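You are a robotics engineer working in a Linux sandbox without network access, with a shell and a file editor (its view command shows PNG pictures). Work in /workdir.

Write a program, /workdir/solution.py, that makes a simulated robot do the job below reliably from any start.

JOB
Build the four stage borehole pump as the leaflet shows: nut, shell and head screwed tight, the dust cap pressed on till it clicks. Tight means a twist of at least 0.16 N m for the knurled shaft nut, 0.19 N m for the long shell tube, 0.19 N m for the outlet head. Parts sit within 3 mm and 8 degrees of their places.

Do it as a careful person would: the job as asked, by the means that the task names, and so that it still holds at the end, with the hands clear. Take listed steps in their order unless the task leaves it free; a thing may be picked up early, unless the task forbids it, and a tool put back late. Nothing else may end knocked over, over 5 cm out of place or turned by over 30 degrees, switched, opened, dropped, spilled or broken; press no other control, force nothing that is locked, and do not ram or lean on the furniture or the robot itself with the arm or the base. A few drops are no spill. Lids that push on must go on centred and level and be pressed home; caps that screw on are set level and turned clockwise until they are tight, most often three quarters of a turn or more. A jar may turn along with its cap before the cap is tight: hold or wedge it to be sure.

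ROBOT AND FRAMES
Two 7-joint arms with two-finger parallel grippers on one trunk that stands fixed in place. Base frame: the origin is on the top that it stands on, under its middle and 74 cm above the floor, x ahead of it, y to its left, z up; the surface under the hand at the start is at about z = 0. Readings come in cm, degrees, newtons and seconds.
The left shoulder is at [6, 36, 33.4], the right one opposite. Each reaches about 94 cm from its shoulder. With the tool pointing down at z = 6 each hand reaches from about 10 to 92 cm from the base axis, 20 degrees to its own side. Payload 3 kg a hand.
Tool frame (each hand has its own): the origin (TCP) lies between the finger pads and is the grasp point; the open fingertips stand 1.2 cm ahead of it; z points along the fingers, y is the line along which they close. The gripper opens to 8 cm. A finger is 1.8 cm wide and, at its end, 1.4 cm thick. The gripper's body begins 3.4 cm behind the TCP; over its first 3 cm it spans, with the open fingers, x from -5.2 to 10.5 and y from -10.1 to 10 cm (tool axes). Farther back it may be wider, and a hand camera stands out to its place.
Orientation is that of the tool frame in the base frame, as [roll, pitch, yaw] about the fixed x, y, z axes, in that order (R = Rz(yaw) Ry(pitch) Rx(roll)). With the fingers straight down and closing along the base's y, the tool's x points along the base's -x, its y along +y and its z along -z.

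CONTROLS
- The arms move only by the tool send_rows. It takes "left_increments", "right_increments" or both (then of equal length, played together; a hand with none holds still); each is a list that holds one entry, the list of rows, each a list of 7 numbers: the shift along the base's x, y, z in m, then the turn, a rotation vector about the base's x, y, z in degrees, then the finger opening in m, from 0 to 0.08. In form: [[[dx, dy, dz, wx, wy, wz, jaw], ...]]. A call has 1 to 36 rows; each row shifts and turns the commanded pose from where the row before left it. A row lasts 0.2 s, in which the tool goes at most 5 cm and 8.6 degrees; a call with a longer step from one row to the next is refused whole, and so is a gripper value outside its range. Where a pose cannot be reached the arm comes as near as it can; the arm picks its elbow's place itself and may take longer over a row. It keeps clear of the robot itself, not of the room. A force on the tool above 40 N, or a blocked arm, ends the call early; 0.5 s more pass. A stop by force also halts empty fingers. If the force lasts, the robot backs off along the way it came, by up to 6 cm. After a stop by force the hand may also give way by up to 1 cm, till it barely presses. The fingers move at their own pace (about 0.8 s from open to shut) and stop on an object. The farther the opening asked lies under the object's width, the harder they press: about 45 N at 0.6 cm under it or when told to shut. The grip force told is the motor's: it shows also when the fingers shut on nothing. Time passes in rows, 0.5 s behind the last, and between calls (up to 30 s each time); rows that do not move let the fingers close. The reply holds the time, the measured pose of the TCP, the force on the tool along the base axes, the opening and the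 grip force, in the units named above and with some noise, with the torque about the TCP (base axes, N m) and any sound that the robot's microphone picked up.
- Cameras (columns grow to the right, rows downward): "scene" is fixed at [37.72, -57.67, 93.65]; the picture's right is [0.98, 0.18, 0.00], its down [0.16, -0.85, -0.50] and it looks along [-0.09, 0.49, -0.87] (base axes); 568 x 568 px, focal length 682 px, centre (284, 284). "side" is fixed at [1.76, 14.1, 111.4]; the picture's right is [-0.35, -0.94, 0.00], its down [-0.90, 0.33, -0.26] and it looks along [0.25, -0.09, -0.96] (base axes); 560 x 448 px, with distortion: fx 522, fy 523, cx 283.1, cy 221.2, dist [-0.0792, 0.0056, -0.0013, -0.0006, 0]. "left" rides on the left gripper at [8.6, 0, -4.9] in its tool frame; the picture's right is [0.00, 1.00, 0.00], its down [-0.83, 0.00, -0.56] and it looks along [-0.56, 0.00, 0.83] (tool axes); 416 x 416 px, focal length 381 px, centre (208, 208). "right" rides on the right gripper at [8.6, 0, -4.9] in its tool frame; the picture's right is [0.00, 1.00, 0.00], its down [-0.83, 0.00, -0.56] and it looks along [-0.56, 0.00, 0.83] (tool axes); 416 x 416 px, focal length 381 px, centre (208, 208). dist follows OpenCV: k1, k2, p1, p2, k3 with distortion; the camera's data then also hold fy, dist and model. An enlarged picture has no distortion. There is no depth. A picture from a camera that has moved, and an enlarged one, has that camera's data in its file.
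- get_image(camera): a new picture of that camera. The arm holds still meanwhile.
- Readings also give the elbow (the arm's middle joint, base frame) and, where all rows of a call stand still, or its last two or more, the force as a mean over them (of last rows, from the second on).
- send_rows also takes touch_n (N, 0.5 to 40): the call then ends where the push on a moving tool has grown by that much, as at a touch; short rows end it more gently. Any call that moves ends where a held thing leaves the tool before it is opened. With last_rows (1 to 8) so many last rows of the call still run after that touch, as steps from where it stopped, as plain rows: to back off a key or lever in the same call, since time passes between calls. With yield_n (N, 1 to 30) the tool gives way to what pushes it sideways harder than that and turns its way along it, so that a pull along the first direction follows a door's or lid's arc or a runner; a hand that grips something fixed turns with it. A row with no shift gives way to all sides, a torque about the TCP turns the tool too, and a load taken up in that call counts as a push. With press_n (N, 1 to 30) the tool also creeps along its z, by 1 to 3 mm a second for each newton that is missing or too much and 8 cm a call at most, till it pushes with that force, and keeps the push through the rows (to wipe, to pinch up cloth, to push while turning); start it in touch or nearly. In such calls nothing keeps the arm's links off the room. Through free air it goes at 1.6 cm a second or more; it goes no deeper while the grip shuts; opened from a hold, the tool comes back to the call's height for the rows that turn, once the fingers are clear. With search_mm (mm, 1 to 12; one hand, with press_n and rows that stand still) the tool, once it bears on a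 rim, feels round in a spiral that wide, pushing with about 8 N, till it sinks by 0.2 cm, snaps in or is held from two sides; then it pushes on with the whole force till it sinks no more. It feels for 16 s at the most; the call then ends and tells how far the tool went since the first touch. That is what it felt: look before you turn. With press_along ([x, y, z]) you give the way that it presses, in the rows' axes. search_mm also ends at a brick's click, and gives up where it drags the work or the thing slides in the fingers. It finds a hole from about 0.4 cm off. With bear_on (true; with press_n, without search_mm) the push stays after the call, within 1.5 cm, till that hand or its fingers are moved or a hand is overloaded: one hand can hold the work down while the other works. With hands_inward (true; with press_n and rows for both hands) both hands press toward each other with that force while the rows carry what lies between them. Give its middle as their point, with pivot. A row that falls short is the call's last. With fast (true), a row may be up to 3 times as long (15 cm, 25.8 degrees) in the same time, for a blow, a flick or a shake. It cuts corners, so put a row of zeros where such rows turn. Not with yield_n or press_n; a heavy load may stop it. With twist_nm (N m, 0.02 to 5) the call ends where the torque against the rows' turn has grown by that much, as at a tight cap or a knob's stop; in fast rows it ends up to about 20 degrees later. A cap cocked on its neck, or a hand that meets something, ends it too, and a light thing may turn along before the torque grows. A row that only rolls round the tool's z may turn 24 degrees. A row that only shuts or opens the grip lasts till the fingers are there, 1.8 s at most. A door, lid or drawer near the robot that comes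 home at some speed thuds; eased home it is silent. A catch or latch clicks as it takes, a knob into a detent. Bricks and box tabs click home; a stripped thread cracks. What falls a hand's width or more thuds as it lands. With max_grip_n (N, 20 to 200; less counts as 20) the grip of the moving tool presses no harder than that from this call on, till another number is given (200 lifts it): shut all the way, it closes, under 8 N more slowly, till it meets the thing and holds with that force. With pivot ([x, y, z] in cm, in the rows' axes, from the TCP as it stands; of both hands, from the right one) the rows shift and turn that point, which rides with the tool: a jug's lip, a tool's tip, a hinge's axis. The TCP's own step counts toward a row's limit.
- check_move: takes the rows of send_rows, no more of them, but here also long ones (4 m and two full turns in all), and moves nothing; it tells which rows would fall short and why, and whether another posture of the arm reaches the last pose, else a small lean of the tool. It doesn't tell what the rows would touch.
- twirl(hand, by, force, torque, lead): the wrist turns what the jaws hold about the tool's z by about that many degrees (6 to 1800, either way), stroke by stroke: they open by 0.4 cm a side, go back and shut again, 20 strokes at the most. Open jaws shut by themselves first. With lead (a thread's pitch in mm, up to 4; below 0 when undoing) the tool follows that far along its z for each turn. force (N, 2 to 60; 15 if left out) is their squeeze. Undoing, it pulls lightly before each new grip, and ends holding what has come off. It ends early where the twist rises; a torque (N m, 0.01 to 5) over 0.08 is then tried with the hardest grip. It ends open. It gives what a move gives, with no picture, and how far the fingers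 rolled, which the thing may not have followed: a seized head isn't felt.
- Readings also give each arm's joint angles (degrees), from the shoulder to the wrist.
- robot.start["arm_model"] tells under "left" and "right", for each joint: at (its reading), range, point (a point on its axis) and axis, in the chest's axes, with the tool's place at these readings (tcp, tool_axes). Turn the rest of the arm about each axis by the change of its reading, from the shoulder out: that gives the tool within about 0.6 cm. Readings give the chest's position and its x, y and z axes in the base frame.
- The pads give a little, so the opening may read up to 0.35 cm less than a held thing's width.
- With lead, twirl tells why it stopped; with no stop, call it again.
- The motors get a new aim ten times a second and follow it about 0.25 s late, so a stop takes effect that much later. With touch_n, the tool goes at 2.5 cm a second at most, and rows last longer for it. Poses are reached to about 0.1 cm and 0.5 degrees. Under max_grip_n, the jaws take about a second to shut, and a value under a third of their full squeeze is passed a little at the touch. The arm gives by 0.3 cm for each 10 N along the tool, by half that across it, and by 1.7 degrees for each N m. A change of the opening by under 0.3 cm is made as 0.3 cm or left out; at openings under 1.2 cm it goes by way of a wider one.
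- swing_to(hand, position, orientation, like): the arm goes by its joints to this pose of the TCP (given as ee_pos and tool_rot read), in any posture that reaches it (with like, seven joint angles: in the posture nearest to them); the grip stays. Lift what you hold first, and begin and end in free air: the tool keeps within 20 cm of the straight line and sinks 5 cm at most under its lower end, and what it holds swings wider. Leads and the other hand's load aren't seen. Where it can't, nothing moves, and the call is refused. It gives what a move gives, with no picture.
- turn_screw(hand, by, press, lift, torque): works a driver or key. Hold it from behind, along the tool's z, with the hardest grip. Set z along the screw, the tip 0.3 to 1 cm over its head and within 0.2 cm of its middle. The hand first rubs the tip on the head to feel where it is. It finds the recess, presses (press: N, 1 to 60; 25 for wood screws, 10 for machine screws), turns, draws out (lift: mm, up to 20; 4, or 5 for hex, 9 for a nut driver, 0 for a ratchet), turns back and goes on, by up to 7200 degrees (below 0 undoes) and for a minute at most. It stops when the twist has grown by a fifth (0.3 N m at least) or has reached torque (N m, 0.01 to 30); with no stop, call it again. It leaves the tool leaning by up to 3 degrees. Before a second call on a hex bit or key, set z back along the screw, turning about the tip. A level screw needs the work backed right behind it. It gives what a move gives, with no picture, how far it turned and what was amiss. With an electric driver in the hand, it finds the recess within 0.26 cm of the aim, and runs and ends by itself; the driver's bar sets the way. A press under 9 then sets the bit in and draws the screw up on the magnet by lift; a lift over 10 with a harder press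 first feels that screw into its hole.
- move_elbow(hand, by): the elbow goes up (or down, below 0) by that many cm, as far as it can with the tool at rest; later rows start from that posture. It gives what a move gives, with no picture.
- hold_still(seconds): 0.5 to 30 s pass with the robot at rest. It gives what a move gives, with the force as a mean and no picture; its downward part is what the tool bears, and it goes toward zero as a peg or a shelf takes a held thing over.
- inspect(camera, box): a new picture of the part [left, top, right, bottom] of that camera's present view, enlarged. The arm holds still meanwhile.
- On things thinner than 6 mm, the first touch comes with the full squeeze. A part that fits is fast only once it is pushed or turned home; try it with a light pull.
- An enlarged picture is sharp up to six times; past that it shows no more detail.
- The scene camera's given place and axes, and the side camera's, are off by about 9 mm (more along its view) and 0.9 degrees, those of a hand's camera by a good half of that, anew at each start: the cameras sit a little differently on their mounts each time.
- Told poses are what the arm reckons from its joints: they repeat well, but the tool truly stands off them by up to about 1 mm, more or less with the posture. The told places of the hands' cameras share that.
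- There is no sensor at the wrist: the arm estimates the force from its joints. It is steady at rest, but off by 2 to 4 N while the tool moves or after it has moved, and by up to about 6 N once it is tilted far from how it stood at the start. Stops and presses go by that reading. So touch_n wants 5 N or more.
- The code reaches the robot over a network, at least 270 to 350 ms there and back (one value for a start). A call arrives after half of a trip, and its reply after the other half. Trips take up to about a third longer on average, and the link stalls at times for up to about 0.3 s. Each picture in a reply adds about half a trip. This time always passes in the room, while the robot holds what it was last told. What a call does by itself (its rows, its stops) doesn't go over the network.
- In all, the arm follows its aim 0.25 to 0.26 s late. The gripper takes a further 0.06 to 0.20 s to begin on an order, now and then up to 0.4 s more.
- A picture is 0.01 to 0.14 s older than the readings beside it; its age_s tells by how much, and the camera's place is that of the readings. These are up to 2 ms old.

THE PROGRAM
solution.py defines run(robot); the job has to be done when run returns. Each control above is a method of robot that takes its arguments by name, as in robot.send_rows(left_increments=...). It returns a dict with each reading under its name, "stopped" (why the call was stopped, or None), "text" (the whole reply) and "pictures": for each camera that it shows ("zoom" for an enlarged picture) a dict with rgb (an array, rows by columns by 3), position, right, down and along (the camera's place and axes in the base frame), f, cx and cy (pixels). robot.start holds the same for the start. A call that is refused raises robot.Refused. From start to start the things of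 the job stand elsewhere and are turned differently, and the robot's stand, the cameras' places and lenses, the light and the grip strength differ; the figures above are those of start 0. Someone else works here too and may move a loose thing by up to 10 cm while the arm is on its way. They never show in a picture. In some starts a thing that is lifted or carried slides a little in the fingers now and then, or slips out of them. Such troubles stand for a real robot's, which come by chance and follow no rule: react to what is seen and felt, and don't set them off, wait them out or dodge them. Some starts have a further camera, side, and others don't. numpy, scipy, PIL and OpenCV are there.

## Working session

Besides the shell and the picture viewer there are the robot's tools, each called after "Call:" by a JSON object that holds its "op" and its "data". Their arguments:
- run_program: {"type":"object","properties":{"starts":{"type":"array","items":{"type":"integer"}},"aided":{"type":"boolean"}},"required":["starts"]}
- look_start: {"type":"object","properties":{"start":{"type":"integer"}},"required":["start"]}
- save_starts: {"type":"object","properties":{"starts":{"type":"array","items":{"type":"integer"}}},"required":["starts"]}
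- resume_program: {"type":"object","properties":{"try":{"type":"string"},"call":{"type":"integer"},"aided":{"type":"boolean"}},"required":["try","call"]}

Start 0 reads:
t: 0.0
left_ee_pos: [54.24, 29.15, 44.87]
left_tool_rot: [-180.0, 0.0, 180.0]
left_contact_force: [0.0, 0.0, 0.0]
left_wrist_torque: [0.0, 0.0, 0.0]
left_grip_width: 8.0
left_finger_force: 0.1
left_joint angles: [4.4, -13.5, 3.3, 116.3, 0.8, 77.2, 7.5]
left_elbow: [6.58, 35.49, 66.12]
right_ee_pos: [51.82, -20.32, 40.27]
right_tool_rot: [-180.0, 0.0, 180.0]
right_contact_force: [0.0, 0.0, 0.0]
right_wrist_torque: [0.0, 0.0, 0.0]
right_grip_width: 8.0
right_finger_force: 0.0
right_joint angles: [12.4, -13.5, 6.0, 123.0, 1.5, 70.5, 17.7]
right_elbow: [6.4, -35.0, 66.01]
chest position: [-0.01, -0.01, 33.41]
chest axes: [[1.0, 0.0, 0.0], [0.0, 1.0, 0.0], [0.0, 0.0, 1.0]]
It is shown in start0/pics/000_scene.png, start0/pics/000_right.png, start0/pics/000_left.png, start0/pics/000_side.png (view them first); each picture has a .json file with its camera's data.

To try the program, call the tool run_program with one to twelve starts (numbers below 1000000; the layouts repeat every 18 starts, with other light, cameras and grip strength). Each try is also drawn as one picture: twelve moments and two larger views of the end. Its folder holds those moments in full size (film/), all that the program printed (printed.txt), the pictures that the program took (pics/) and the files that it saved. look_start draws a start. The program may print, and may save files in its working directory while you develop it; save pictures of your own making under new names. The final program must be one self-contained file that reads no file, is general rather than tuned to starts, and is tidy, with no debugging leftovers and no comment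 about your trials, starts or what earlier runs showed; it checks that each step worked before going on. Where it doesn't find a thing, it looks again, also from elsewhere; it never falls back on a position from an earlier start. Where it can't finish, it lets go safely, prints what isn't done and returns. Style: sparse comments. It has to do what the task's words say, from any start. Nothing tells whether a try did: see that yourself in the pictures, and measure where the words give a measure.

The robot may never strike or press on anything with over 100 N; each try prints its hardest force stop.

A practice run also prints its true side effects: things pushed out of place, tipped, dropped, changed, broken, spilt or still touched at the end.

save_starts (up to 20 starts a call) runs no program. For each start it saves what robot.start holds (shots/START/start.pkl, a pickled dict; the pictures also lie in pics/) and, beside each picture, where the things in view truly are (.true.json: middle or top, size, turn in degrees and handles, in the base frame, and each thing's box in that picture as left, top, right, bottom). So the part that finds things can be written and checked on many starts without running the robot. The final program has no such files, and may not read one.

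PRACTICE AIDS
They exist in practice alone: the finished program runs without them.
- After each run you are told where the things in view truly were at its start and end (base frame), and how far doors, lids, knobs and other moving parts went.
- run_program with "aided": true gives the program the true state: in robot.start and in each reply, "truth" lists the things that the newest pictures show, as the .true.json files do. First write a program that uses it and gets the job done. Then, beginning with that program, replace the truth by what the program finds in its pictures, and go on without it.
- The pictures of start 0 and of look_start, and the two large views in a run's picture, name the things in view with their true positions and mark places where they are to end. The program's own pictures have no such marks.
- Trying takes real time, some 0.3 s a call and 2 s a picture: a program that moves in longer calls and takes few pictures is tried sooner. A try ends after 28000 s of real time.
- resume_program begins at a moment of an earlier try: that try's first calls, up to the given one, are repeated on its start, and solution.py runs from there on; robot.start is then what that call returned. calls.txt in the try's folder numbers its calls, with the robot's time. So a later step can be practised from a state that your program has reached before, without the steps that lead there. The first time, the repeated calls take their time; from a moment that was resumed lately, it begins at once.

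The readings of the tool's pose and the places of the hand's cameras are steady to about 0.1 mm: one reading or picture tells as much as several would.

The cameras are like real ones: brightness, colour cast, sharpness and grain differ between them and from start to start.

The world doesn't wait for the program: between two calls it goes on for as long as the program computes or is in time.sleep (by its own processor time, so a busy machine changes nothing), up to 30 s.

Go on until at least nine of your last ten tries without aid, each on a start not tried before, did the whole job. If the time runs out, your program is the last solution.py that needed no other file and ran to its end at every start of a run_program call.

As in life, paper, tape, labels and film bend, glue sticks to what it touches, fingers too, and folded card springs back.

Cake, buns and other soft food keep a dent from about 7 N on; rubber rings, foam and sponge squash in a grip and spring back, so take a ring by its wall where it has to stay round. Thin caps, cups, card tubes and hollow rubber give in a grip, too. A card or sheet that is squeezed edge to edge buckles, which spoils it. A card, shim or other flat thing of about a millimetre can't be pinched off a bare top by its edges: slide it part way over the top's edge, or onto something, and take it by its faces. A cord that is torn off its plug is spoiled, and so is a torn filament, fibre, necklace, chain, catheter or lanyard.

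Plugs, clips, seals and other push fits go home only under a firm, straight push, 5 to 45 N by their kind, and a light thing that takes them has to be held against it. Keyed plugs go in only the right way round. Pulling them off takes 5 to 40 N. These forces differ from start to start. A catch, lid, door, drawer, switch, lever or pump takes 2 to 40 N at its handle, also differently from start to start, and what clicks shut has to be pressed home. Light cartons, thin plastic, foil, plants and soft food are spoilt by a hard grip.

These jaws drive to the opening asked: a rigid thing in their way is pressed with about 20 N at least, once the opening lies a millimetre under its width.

```bash
cd /workdir; ls -laR . | head -50; cat start0/pics/*.json; nproc; free -g; python3 -V; python3 -c "import cv2, scipy, numpy; print(cv2.__version__, scipy.__version__, numpy.__version__)"
```

```text
.:
total 16
drwxr-xr-x  4 agent agent 4096 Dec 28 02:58 .
drwxr-xr-x 22 root  root  4096 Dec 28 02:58 ..
drwxr-xr-x  2 agent agent 4096 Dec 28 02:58 pics
drwxr-xr-x  3 agent agent 4096 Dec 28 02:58 start0

./pics:
total 8
drwxr-xr-x 2 agent agent 4096 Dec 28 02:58 .
drwxr-xr-x 4 agent agent 4096 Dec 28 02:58 ..

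./start0:
total 12
drwxr-xr-x 3 agent agent 4096 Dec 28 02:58 .
drwxr-xr-x 4 agent agent 4096 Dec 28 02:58 ..
drwxr-xr-x 2 agent agent 4096 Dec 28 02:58 pics

./start0/pics:
total 1364
drwxr-xr-x 2 agent agent   4096 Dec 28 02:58 .
drwxr-xr-x 3 agent agent   4096 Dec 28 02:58 ..
-rw-r--r-- 1 agent agent    193 Jan  1  1970 000_left.json
-rw-r--r-- 1 agent agent 190688 Jan  1  1970 000_left.png
-rw-r--r-- 1 agent agent    194 Jan  1  1970 000_right.json
-rw-r--r-- 1 agent agent 262518 Jan  1  1970 000_right.png
-rw-r--r-- 1 agent agent    193 Jan  1  1970 000_scene.json
-rw-r--r-- 1 agent agent 518948 Jan  1  1970 000_scene.png
-rw-r--r-- 1 agent agent    273 Jan  1  1970 000_side.json
-rw-r--r-- 1 agent agent 390955 Jan  1  1970 000_side.png
{"position": [45.61, 29.12, 49.85], "right": [-0.0016, 1.0, -0.0013], "down": [0.8272, 0.002, 0.5619], "along": [0.5619, -0.0002, -0.8272], "f": 380.6, "cx": 208.0, "cy": 208.0, "age_s": 0.017}{"position": [43.13, -20.3, 45.17], "right": [-0.0013, 1.0, -0.0016], "down": [0.8272, 0.0019, 0.5619], "along": [0.5619, -0.0006, -0.8272], "f": 380.6, "cx": 208.0, "cy": 208.0, "age_s": 0.045}{"position": [37.72, -57.67, 93.65], "right": [0.9831, 0.1832, 0.0], "down": [0.159, -0.8534, -0.4964], "along": [-0.0909, 0.488, -0.8681], "f": 682.3, "cx": 284.0, "cy": 284.0, "age_s": 0.098}{"position": [1.76, 14.1, 111.4], "right": [-0.347, -0.9379, 0.0], "down": [-0.9049, 0.3348, -0.2628], "along": [0.2465, -0.0912, -0.9648], "f": 522.0, "cx": 283.1, "cy": 221.2, "fy": 523.0, "dist": [-0.0792, 0.0056, -0.0013, -0.0006, 0], "model": "radial", "age_s": 0.049}2
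               total        used        free      shared  buff/cache   available
Mem:               3           0           3           0           0           3
Swap:              0           0           0
Python 3.13.15
4.12.0 1.16.1 2.3.5
```

View /workdir/start0/pics/000_scene.png

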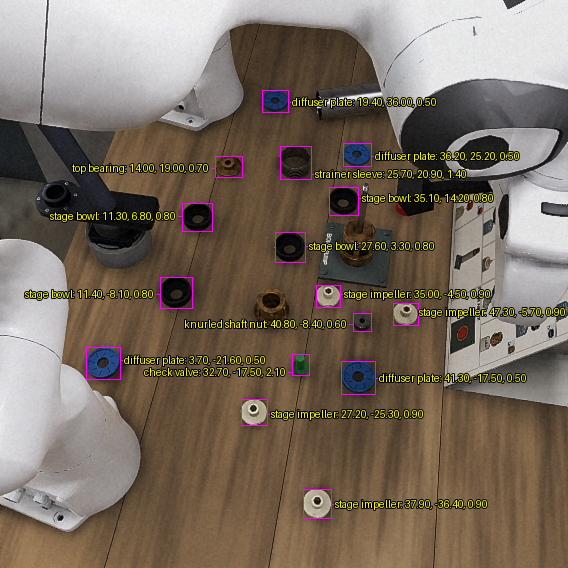

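View /workdir/start0/pics/000_side.png

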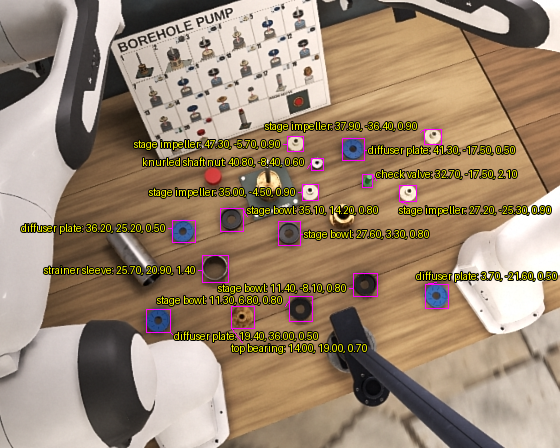

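View /workdir/start0/pics/000_left.png

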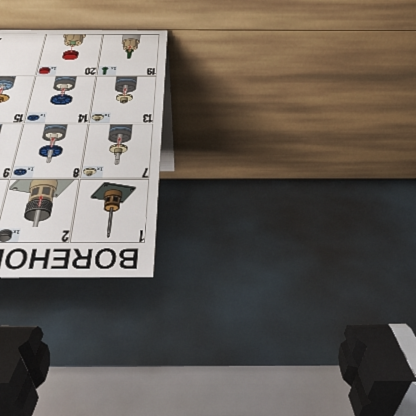

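View /workdir/start0/pics/000_right.png

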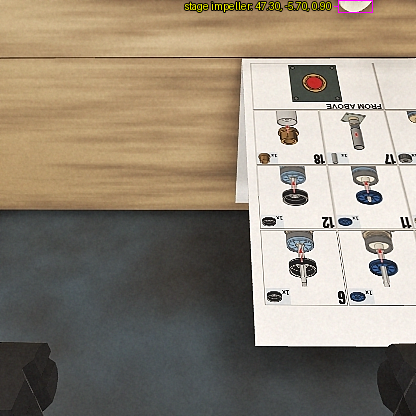

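Call:
{"op": "save_starts", "data": {"starts": [0,1,2,3,4,5,6,7,8,9,10,11,12,13,14,15,16,17]}}

```text
shots/0: start.pkl, pics/000_scene.true.json, pics/000_right.true.json, pics/000_left.true.json, pics/000_side.true.json
shots/1: start.pkl, pics/000_scene.true.json, pics/000_right.true.json, pics/000_left.true.json, pics/000_side.true.json
shots/2: start.pkl, pics/000_scene.true.json, pics/000_right.true.json, pics/000_left.true.json, pics/000_side.true.json
shots/3: start.pkl, pics/000_scene.true.json, pics/000_right.true.json, pics/000_left.true.json, pics/000_side.true.json
shots/4: start.pkl, pics/000_scene.true.json, pics/000_right.true.json, pics/000_left.true.json, pics/000_side.true.json
shots/5: start.pkl, pics/000_scene.true.json, pics/000_right.true.json, pics/000_left.true.json, pics/000_side.true.json
shots/6: start.pkl, pics/000_scene.true.json, pics/000_right.true.json, pics/000_left.true.json, pics/000_side.true.json
shots/7: start.pkl, pics/000_scene.true.json, pics/000_right.true.json, pics/000_left.true.json, pics/000_side.true.json
shots/8: start.pkl, pics/000_scene.true.json, pics/000_right.true.json, pics/000_left.true.json, pics/000_side.true.json
shots/9: start.pkl, pics/000_scene.true.json, pics/000_right.true.json, pics/000_left.true.json, pics/000_side.true.json
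shots/10: start.pkl, pics/000_scene.true.json, pics/000_right.true.json, pics/000_left.true.json, pics/000_side.true.json
shots/11: start.pkl, pics/000_scene.true.json, pics/000_right.true.json, pics/000_left.true.json, pics/000_side.true.json
shots/12: start.pkl, pics/000_scene.true.json, pics/000_right.true.json, pics/000_left.true.json, pics/000_side.true.json
shots/13: start.pkl, pics/000_scene.true.json, pics/000_right.true.json, pics/000_left.true.json, pics/000_side.true.json
shots/14: start.pkl, pics/000_scene.true.json, pics/000_right.true.json, pics/000_left.true.json, pics/000_side.true.json
shots/15: start.pkl, pics/000_scene.true.json, pics/000_right.true.json, pics/000_left.true.json, pics/000_side.true.json
shots/16: start.pkl, pics/000_scene.true.json, pics/000_right.true.json, pics/000_left.true.json, pics/000_side.true.json
shots/17: start.pkl, pics/000_scene.true.json, pics/000_right.true.json, pics/000_left.true.json, pics/000_side.true.json
```

```bash
cd /workdir; ls shots/0 shots/0/pics; cat shots/0/pics/000_scene.true.json; echo; cat shots/0/pics/000_side.true.json; python3 -c "
import pickle
d=pickle.load(open('shots/0/start.pkl','rb'))
for k,v in d.items():
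    if k!='pictures': print(k,repr(v))
for k,v in d['pictures'].items(): print(k,{a:(b if a!='rgb' else b.shape) for a,b in v.items()})
"
```

```text
shots/0:
pics
start.pkl

shots/0/pics:
000_left.json
000_left.png
000_left.true.json
000_right.json
000_right.png
000_right.true.json
000_scene.json
000_scene.png
000_scene.true.json
000_side.json
000_side.png
000_side.true.json
{"time_s": 0.0, "things": [{"name": "strainer sleeve", "centre": [25.7, 20.9, 1.4], "size": [5.4, 5.4, 2.8], "yaw": -80.0, "tilt": 0, "foot_top_z": [0.0, 2.8], "box": [280, 146, 311, 179]}, {"name": "stage bowl", "centre": [11.4, -8.1, 0.8], "size": [4.9, 4.9, 1.6], "yaw": 74.0, "tilt": 0, "foot_top_z": [0.0, 1.6], "box": [160, 277, 192, 308]}, {"name": "stage impeller", "centre": [47.3, -5.7, 0.9], "size": [3.7, 3.5, 1.8], "yaw": 15.0, "tilt": 0, "foot_top_z": [0.0, 1.8], "box": [393, 303, 418, 325]}, {"name": "diffuser plate", "centre": [19.4, 36.0, 0.5], "size": [4.9, 4.9, 1.0], "yaw": 58.0, "tilt": 0, "foot_top_z": [0.0, 1.0], "box": [262, 90, 288, 112]}, {"name": "stage bowl", "centre": [27.6, 3.3, 0.8], "size": [4.9, 4.9, 1.6], "yaw": -58.0, "tilt": 0, "foot_top_z": [0.0, 1.6], "box": [275, 232, 305, 262]}, {"name": "stage impeller", "centre": [37.9, -36.4, 0.9], "size": [3.7, 3.5, 1.8], "yaw": -25.0, "tilt": 0, "foot_top_z": [0.0, 1.8], "box": [303, 489, 331, 518]}, {"name": "diffuser plate", "centre": [36.2, 25.2, 0.5], "size": [4.9, 4.9, 1.0], "yaw": 114.0, "tilt": 0, "foot_top_z": [0.0, 1.0], "box": [343, 143, 371, 166]}, {"name": "stage bowl", "centre": [35.1, 14.2, 0.8], "size": [4.9, 4.9, 1.6], "yaw": 64.0, "tilt": 0, "foot_top_z": [0.0, 1.6], "box": [329, 187, 358, 215]}, {"name": "stage impeller", "centre": [27.2, -25.3, 0.9], "size": [3.7, 3.5, 1.8], "yaw": 167.0, "tilt": 0, "foot_top_z":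 [0.0, 1.8], "box": [241, 399, 267, 425]}, {"name": "diffuser plate", "centre": [3.7, -21.6, 0.5], "size": [4.9, 4.9, 1.0], "yaw": -147.0, "tilt": 0, "foot_top_z": [0.0, 1.0], "box": [86, 347, 120, 379]}, {"name": "stage bowl", "centre": [11.3, 6.8, 0.8], "size": [4.9, 4.9, 1.6], "yaw": -146.0, "tilt": 0, "foot_top_z": [0.0, 1.6], "box": [182, 203, 212, 231]}, {"name": "stage impeller", "centre": [35.0, -4.5, 0.9], "size": [3.7, 3.5, 1.8], "yaw": -165.0, "tilt": 0, "foot_top_z": [0.0, 1.8], "box": [316, 285, 340, 307]}, {"name": "diffuser plate", "centre": [41.3, -17.5, 0.5], "size": [4.9, 4.9, 1.0], "yaw": -23.0, "tilt": 0, "foot_top_z": [0.0, 1.0], "box": [341, 361, 375, 394]}, {"name": "top bearing", "centre": [14.0, 19.0, 0.7], "size": [4.7, 4.7, 1.4], "yaw": 58.0, "tilt": 0, "foot_top_z": [0.0, 1.4], "box": [215, 156, 242, 177]}, {"name": "check valve", "centre": [32.7, -17.5, 2.1], "size": [2.4, 2.4, 4.2], "yaw": -96.0, "tilt": 0, "foot_top_z": [0.0, 4.2], "box": [292, 354, 309, 375]}, {"name": "knurled shaft nut", "centre": [40.8, -8.4, 0.6], "size": [2.5, 2.5, 1.2], "yaw": -108.0, "tilt": 0, "foot_top_z": [0.0, 1.2], "box": [353, 313, 371, 331]}]}
{"time_s": 0.0, "things": [{"name": "strainer sleeve", "centre": [25.7, 20.9, 1.4], "size": [5.4, 5.4, 2.8], "yaw": -80.0, "tilt": 0, "foot_top_z": [0.0, 2.8], "box": [202, 255, 228, 282]}, {"name": "stage bowl", "centre": [11.4, -8.1, 0.8], "size": [4.9, 4.9, 1.6], "yaw": 74.0, "tilt": 0, "foot_top_z": [0.0, 1.6], "box": [353, 273, 377, 296]}, {"name": "stage impeller", "centre": [47.3, -5.7, 0.9], "size": [3.7, 3.5, 1.8], "yaw": 15.0, "tilt": 0, "foot_top_z": [0.0, 1.8], "box": [287, 136, 303, 151]}, {"name": "diffuser plate", "centre": [19.4, 36.0, 0.5], "size": [4.9, 4.9, 1.0], "yaw": 58.0, "tilt": 0, "foot_top_z":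 [0.0, 1.0], "box": [146, 309, 170, 332]}, {"name": "stage bowl", "centre": [27.6, 3.3, 0.8], "size": [4.9, 4.9, 1.6], "yaw": -58.0, "tilt": 0, "foot_top_z": [0.0, 1.6], "box": [278, 221, 300, 245]}, {"name": "stage impeller", "centre": [37.9, -36.4, 0.9], "size": [3.7, 3.5, 1.8], "yaw": -25.0, "tilt": 0, "foot_top_z": [0.0, 1.8], "box": [424, 129, 441, 144]}, {"name": "diffuser plate", "centre": [36.2, 25.2, 0.5], "size": [4.9, 4.9, 1.0], "yaw": 114.0, "tilt": 0, "foot_top_z": [0.0, 1.0], "box": [172, 220, 195, 242]}, {"name": "stage bowl", "centre": [35.1, 14.2, 0.8], "size": [4.9, 4.9, 1.6], "yaw": 64.0, "tilt": 0, "foot_top_z": [0.0, 1.6], "box": [220, 208, 243, 231]}, {"name": "stage impeller", "centre": [27.2, -25.3, 0.9], "size": [3.7, 3.5, 1.8], "yaw": 167.0, "tilt": 0, "foot_top_z": [0.0, 1.8], "box": [399, 185, 416, 201]}, {"name": "diffuser plate", "centre": [3.7, -21.6, 0.5], "size": [4.9, 4.9, 1.0], "yaw": -147.0, "tilt": 0, "foot_top_z": [0.0, 1.0], "box": [425, 284, 448, 308]}, {"name": "stage bowl", "centre": [11.3, 6.8, 0.8], "size": [4.9, 4.9, 1.6], "yaw": -146.0, "tilt": 0, "foot_top_z": [0.0, 1.6], "box": [289, 296, 312, 321]}, {"name": "stage impeller", "centre": [35.0, -4.5, 0.9], "size": [3.7, 3.5, 1.8], "yaw": -165.0, "tilt": 0, "foot_top_z": [0.0, 1.8], "box": [302, 184, 318, 200]}, {"name": "diffuser plate", "centre": [41.3, -17.5, 0.5], "size": [4.9, 4.9, 1.0], "yaw": -23.0, "tilt": 0, "foot_top_z": [0.0, 1.0], "box": [342, 138, 364, 160]}, {"name": "top bearing", "centre": [14.0, 19.0, 0.7], "size": [4.7, 4.7, 1.4], "yaw": 58.0, "tilt": 0, "foot_top_z": [0.0, 1.4], "box": [231, 306, 254, 328]}, {"name": "check valve", "centre": [32.7, -17.5, 2.1], "size": [2.4, 2.4, 4.2], "yaw": -96.0, "tilt": 0, "foot_top_z": [0.0, 4.2], "box": [362, 174, 372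, 187]}, {"name": "knurled shaft nut", "centre": [40.8, -8.4, 0.6], "size": [2.5, 2.5, 1.2], "yaw": -108.0, "tilt": 0, "foot_top_z": [0.0, 1.2], "box": [311, 158, 323, 170]}]}stopped None
text 't: 0.0\nleft_ee_pos: [54.24, 29.15, 44.87]\nleft_tool_rot: [-180.0, 0.0, 180.0]\nleft_contact_force: [0.0, 0.0, 0.0]\nleft_wrist_torque: [0.0, 0.0, 0.0]\nleft_grip_width: 8.0\nleft_finger_force: 0.1\nleft_joint angles: [4.4, -13.5, 3.3, 116.3, 0.8, 77.2, 7.5]\nleft_elbow: [6.58, 35.49, 66.12]\nright_ee_pos: [51.82, -20.32, 40.27]\nright_tool_rot: [-180.0, 0.0, 180.0]\nright_contact_force: [0.0, 0.0, 0.0]\nright_wrist_torque: [0.0, 0.0, 0.0]\nright_grip_width: 8.0\nright_finger_force: 0.0\nright_joint angles: [12.4, -13.5, 6.0, 123.0, 1.5, 70.5, 17.7]\nright_elbow: [6.4, -35.0, 66.01]\nchest position: [-0.01, -0.01, 33.41]\nchest axes: [[1.0, 0.0, 0.0], [0.0, 1.0, 0.0], [0.0, 0.0, 1.0]]'
t 0.0
left_ee_pos [54.24, 29.15, 44.87]
left_tool_rot [-180.0, 0.0, 180.0]
left_contact_force [0.0, 0.0, 0.0]
left_wrist_torque [0.0, 0.0, 0.0]
left_grip_width 8.0
left_finger_force 0.1
left_joint angles [4.4, -13.5, 3.3, 116.3, 0.8, 77.2, 7.5]
left_elbow [6.58, 35.49, 66.12]
right_ee_pos [51.82, -20.32, 40.27]
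right_tool_rot [-180.0, 0.0, 180.0]
right_contact_force [0.0, 0.0, 0.0]
right_wrist_torque [0.0, 0.0, 0.0]
right_grip_width 8.0
right_finger_force 0.0
right_joint angles [12.4, -13.5, 6.0, 123.0, 1.5, 70.5, 17.7]
right_elbow [6.4, -35.0, 66.01]
chest position [-0.01, -0.01, 33.41]
chest axes [[1.0, 0.0, 0.0], [0.0, 1.0, 0.0], [0.0, 0.0, 1.0]]
arm_model {'left': {'at': [4.42, -13.52, 3.28, 116.27, 0.79, 77.25, 7.46], 'range': [[-164.0, 164.0], [-99.0, 99.0], [-164.0, 164.0], [6.0, 174.0], [-164.0, 164.0], [-33.0, 179.0], [-209.0, 119.0]], 'point': [[6.0, 36.0, 0.0], [6.0, 36.0, 0.0], [-1.37, 36.57, 30.73], [6.58, 35.48, 32.65], [45.51, 30.28, 32.21], [45.51, 30.28, 32.21], [54.23, 29.14, 21.51]], 'axis': [[0.0, 0.0, -1.0], [0.0771, 0.997, 0.0], [0.2331, -0.018, -0.9723], [0.1325, 0.9911, 0.0134], [-0.967, 0.1263, 0.2211], [0.1295, 0.9916, -0.0001], [0.0004, 0.0, 1.0]], 'slides': [False, False, False, False, False, False, False], 'tcp': [54.23, 29.14, 11.51], 'tool_axes': [[-1.0, -0.0003, 0.0004], [-0.0003, 1.0, 0.0], [-0.0004, 0.0, -1.0]]}, 'right': {'at': [12.41, -13.49, 5.95, 122.95, 1.48, 70.5, 17.71], 'range': [[-164.0, 164.0], [-99.0, 99.0], [-164.0, 164.0], [6.0, 174.0], [-164.0, 164.0], [-33.0, 179.0], [-209.0, 119.0]], 'point': [[6.0, -36.0, 0.0], [6.0, -36.0, 0.0], [-1.2, -37.58, 30.73], [6.41, -35.03, 32.65], [43.45, -22.99, 27.58], [43.45, -22.99, 27.58], [51.82, -20.31, 16.88]], 'axis': [[0.0, 0.0, 1.0], [-0.2149, 0.9766, 0.0], [-0.2279, -0.0501, 0.9724], [-0.3122, 0.9497, -0.0242], [0.8978, 0.2867, -0.3342], [-0.3041, 0.9526, 0.0001], [-0.0005, 0.0, -1.0]], 'slides': [False, False, False, False, False, False, False], 'tcp': [51.82, -20.31, 6.88], 'tool_axes': [[-1.0, 0.0001, 0.0005], [0.0001, 1.0, 0.0], [-0.0005, 0.0, -1.0]]}}
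scene {'position': array([ 37.72, -57.67,  93.65]), 'right': array([0.9831, 0.1832, 0.    ]), 'down': array([ 0.159 , -0.8534, -0.4964]), 'along': array([-0.0909,  0.488 , -0.8681]), 'f': 682.3, 'cx': 284.0, 'cy': 284.0, 'age_s': 0.098, 'rgb': (568, 568, 3)}
right {'position': array([ 43.13, -20.3 ,  45.17]), 'right': array([-0.0013,  1.    , -0.0016]), 'down': array([0.8272, 0.0019, 0.5619]), 'along': array([ 5.619e-01, -6.000e-04, -8.272e-01]), 'f': 380.6, 'cx': 208.0, 'cy': 208.0, 'age_s': 0.045, 'rgb': (416, 416, 3)}
left {'position': array([45.61, 29.12, 49.85]), 'right': array([-0.0016,  1.    , -0.0013]), 'down': array([0.8272, 0.002 , 0.5619]), 'along': array([ 5.619e-01, -2.000e-04, -8.272e-01]), 'f': 380.6, 'cx': 208.0, 'cy': 208.0, 'age_s': 0.017, 'rgb': (416, 416, 3)}
side {'position': array([  1.76,  14.1 , 111.4 ]), 'right': array([-0.347 , -0.9379,  0.    ]), 'down': array([-0.9049,  0.3348, -0.2628]), 'along': array([ 0.2465, -0.0912, -0.9648]), 'f': 522.0, 'cx': 283.1, 'cy': 221.2, 'fy': 523.0, 'dist': array([-0.0792,  0.0056, -0.0013, -0.0006,  0.    ]), 'model': 'radial', 'age_s': 0.049, 'rgb': (448, 560, 3)}
```

```bash
cd /workdir; mkdir -p v; python3 -c "
import pickle,numpy as np,cv2
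ims=[]
for s in range(18):
    d=pickle.load(open(f'shots/{s}/start.pkl','rb'))
    print(s,list(d['pictures']),d['left_ee_pos'],d['right_ee_pos'],d['chest position'],[ (k,p['position'].round(0).tolist(),p['f'],p['rgb'].shape[:2]) for k,p in d['pictures'].items() if k in('scene','side')], d['pictures']['left']['f'])
    ims.append(cv2.resize(d['pictures']['scene']['rgb'],(568,568)))
for j in range(3):
    m=np.vstack([np.hstack(ims[j*6+i*3:j*6+i*3+3]) for i in range(2)])
    cv2.imwrite(f'v/scenes{j}.png',m[...,::-1])
"
```

```text
0 ['scene', 'right', 'left', 'side'] [54.24, 29.15, 44.87] [51.82, -20.32, 40.27] [-0.01, -0.01, 33.41] [('scene', [38.0, -58.0, 94.0], 682.3, (568, 568)), ('side', [2.0, 14.0, 111.0], 522.0, (448, 560))] 380.6
1 ['scene', 'right', 'left', 'side'] [57.76, 23.25, 42.03] [49.82, -22.7, 37.68] [-0.01, 0.01, 33.4] [('scene', [27.0, -72.0, 94.0], 537.9, (568, 568)), ('side', [-14.0, 36.0, 101.0], 498.1, (448, 560))] 380.6
2 ['scene', 'right', 'left', 'side'] [50.17, 32.46, 36.85] [51.07, -9.23, 44.02] [-0.0, -0.0, 33.4] [('scene', [-9.0, 0.0, 88.0], 255.6, (568, 568)), ('side', [52.0, -75.0, 69.0], 430.8, (448, 560))] 380.6
3 ['scene', 'right', 'left', 'side'] [62.27, 25.6, 46.15] [62.81, -27.89, 39.33] [0.0, -0.01, 33.4] [('scene', [39.0, -92.0, 113.0], 758.6, (568, 568)), ('side', [-5.0, -2.0, 112.0], 376.1, (448, 560))] 380.6
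4 ['scene', 'right', 'left', 'side'] [62.9, 22.05, 39.82] [51.77, -22.71, 37.95] [-0.01, 0.01, 33.39] [('scene', [43.0, -78.0, 84.0], 583.9, (568, 568)), ('side', [5.0, -2.0, 117.0], 506.0, (448, 560))] 380.6
5 ['scene', 'right', 'left', 'side'] [35.51, 40.58, 44.2] [55.12, 1.0, 41.65] [-0.0, 0.0, 33.39] [('scene', [-27.0, -35.0, 93.0], 675.1, (568, 568)), ('side', [46.0, -51.0, 93.0], 456.1, (448, 560))] 380.6
6 ['scene', 'right', 'left', 'side'] [51.84, 15.17, 40.21] [64.38, -26.68, 44.96] [0.01, 0.02, 33.41] [('scene', [39.0, -125.0, 143.0], 780.3, (568, 568)), ('side', [1.0, 14.0, 109.0], 358.7, (448, 560))] 380.6
7 ['scene', 'right', 'left', 'side'] [44.14, 36.86, 37.37] [53.57, -4.71, 37.33] [0.0, -0.01, 33.4] [('scene', [40.0, -94.0, 88.0], 780.3, (568, 568)), ('side', [7.0, 10.0, 116.0], 519.8, (448, 560))] 380.6
8 ['scene', 'right', 'left', 'side'] [43.73, 36.83, 46.72] [52.03, -11.49, 39.58] [0.01, 0.0, 33.41] [('scene', [37.0, -92.0, 105.0], 780.3, (568, 568)), ('side', [-6.0, 15.0, 109.0], 442.9, (448, 560))] 380.6
9 ['scene', 'right', 'left', 'side'] [55.95, 34.11, 45.99] [56.07, -16.64, 43.89] [0.01, -0.0, 33.39] [('scene', [27.0, -70.0, 83.0], 701.2, (568, 568)), ('side', [-0.0, -0.0, 122.0], 478.3, (448, 560))] 380.6
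10 ['scene', 'right', 'left', 'side'] [51.32, 29.78, 42.46] [58.37, -18.62, 37.02] [0.0, -0.0, 33.41] [('scene', [51.0, -72.0, 74.0], 558.5, (568, 568)), ('side', [-12.0, -1.0, 110.0], 421.4, (448, 560))] 380.6
11 ['scene', 'right', 'left', 'side'] [68.13, 12.55, 39.7] [46.95, -39.62, 37.37] [0.01, 0.0, 33.4] [('scene', [34.0, -80.0, 76.0], 604.1, (568, 568)), ('side', [6.0, -4.0, 114.0], 499.3, (448, 560))] 380.6
12 ['scene', 'right', 'left', 'side'] [41.09, 40.36, 45.31] [60.64, -1.28, 36.43] [0.01, 0.01, 33.4] [('scene', [-15.0, -27.0, 94.0], 541.5, (568, 568)), ('side', [-18.0, 23.0, 143.0], 556.0, (448, 560))] 380.6
13 ['scene', 'right', 'left', 'side'] [63.95, 14.66, 40.63] [51.46, -38.76, 38.72] [0.0, -0.0, 33.41] [('scene', [23.0, -81.0, 78.0], 542.4, (568, 568)), ('side', [8.0, -5.0, 114.0], 530.5, (448, 560))] 380.6
14 ['scene', 'right', 'left', 'side'] [66.34, 15.1, 36.53] [55.77, -41.94, 38.49] [-0.01, 0.01, 33.4] [('scene', [39.0, -114.0, 101.0], 780.3, (568, 568)), ('side', [3.0, -14.0, 117.0], 384.9, (448, 560))] 380.6
15 ['scene', 'right', 'left', 'side'] [44.91, 27.23, 41.77] [51.17, -16.16, 38.14] [0.01, -0.01, 33.41] [('scene', [23.0, -73.0, 84.0], 590.1, (568, 568)), ('side', [-2.0, 7.0, 121.0], 488.2, (448, 560))] 380.6
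16 ['scene', 'right', 'left', 'side'] [40.69, 44.01, 39.14] [51.44, 0.78, 44.11] [0.0, 0.0, 33.42] [('scene', [50.0, -53.0, 70.0], 527.2, (568, 568)), ('side', [8.0, -2.0, 108.0], 391.9, (448, 560))] 380.6
17 ['scene', 'right', 'left', 'side'] [56.02, 13.15, 37.48] [57.38, -38.59, 36.65] [-0.02, 0.0, 33.4] [('scene', [17.0, -81.0, 80.0], 644.6, (568, 568)), ('side', [-4.0, -12.0, 115.0], 438.2, (448, 560))] 380.6
```

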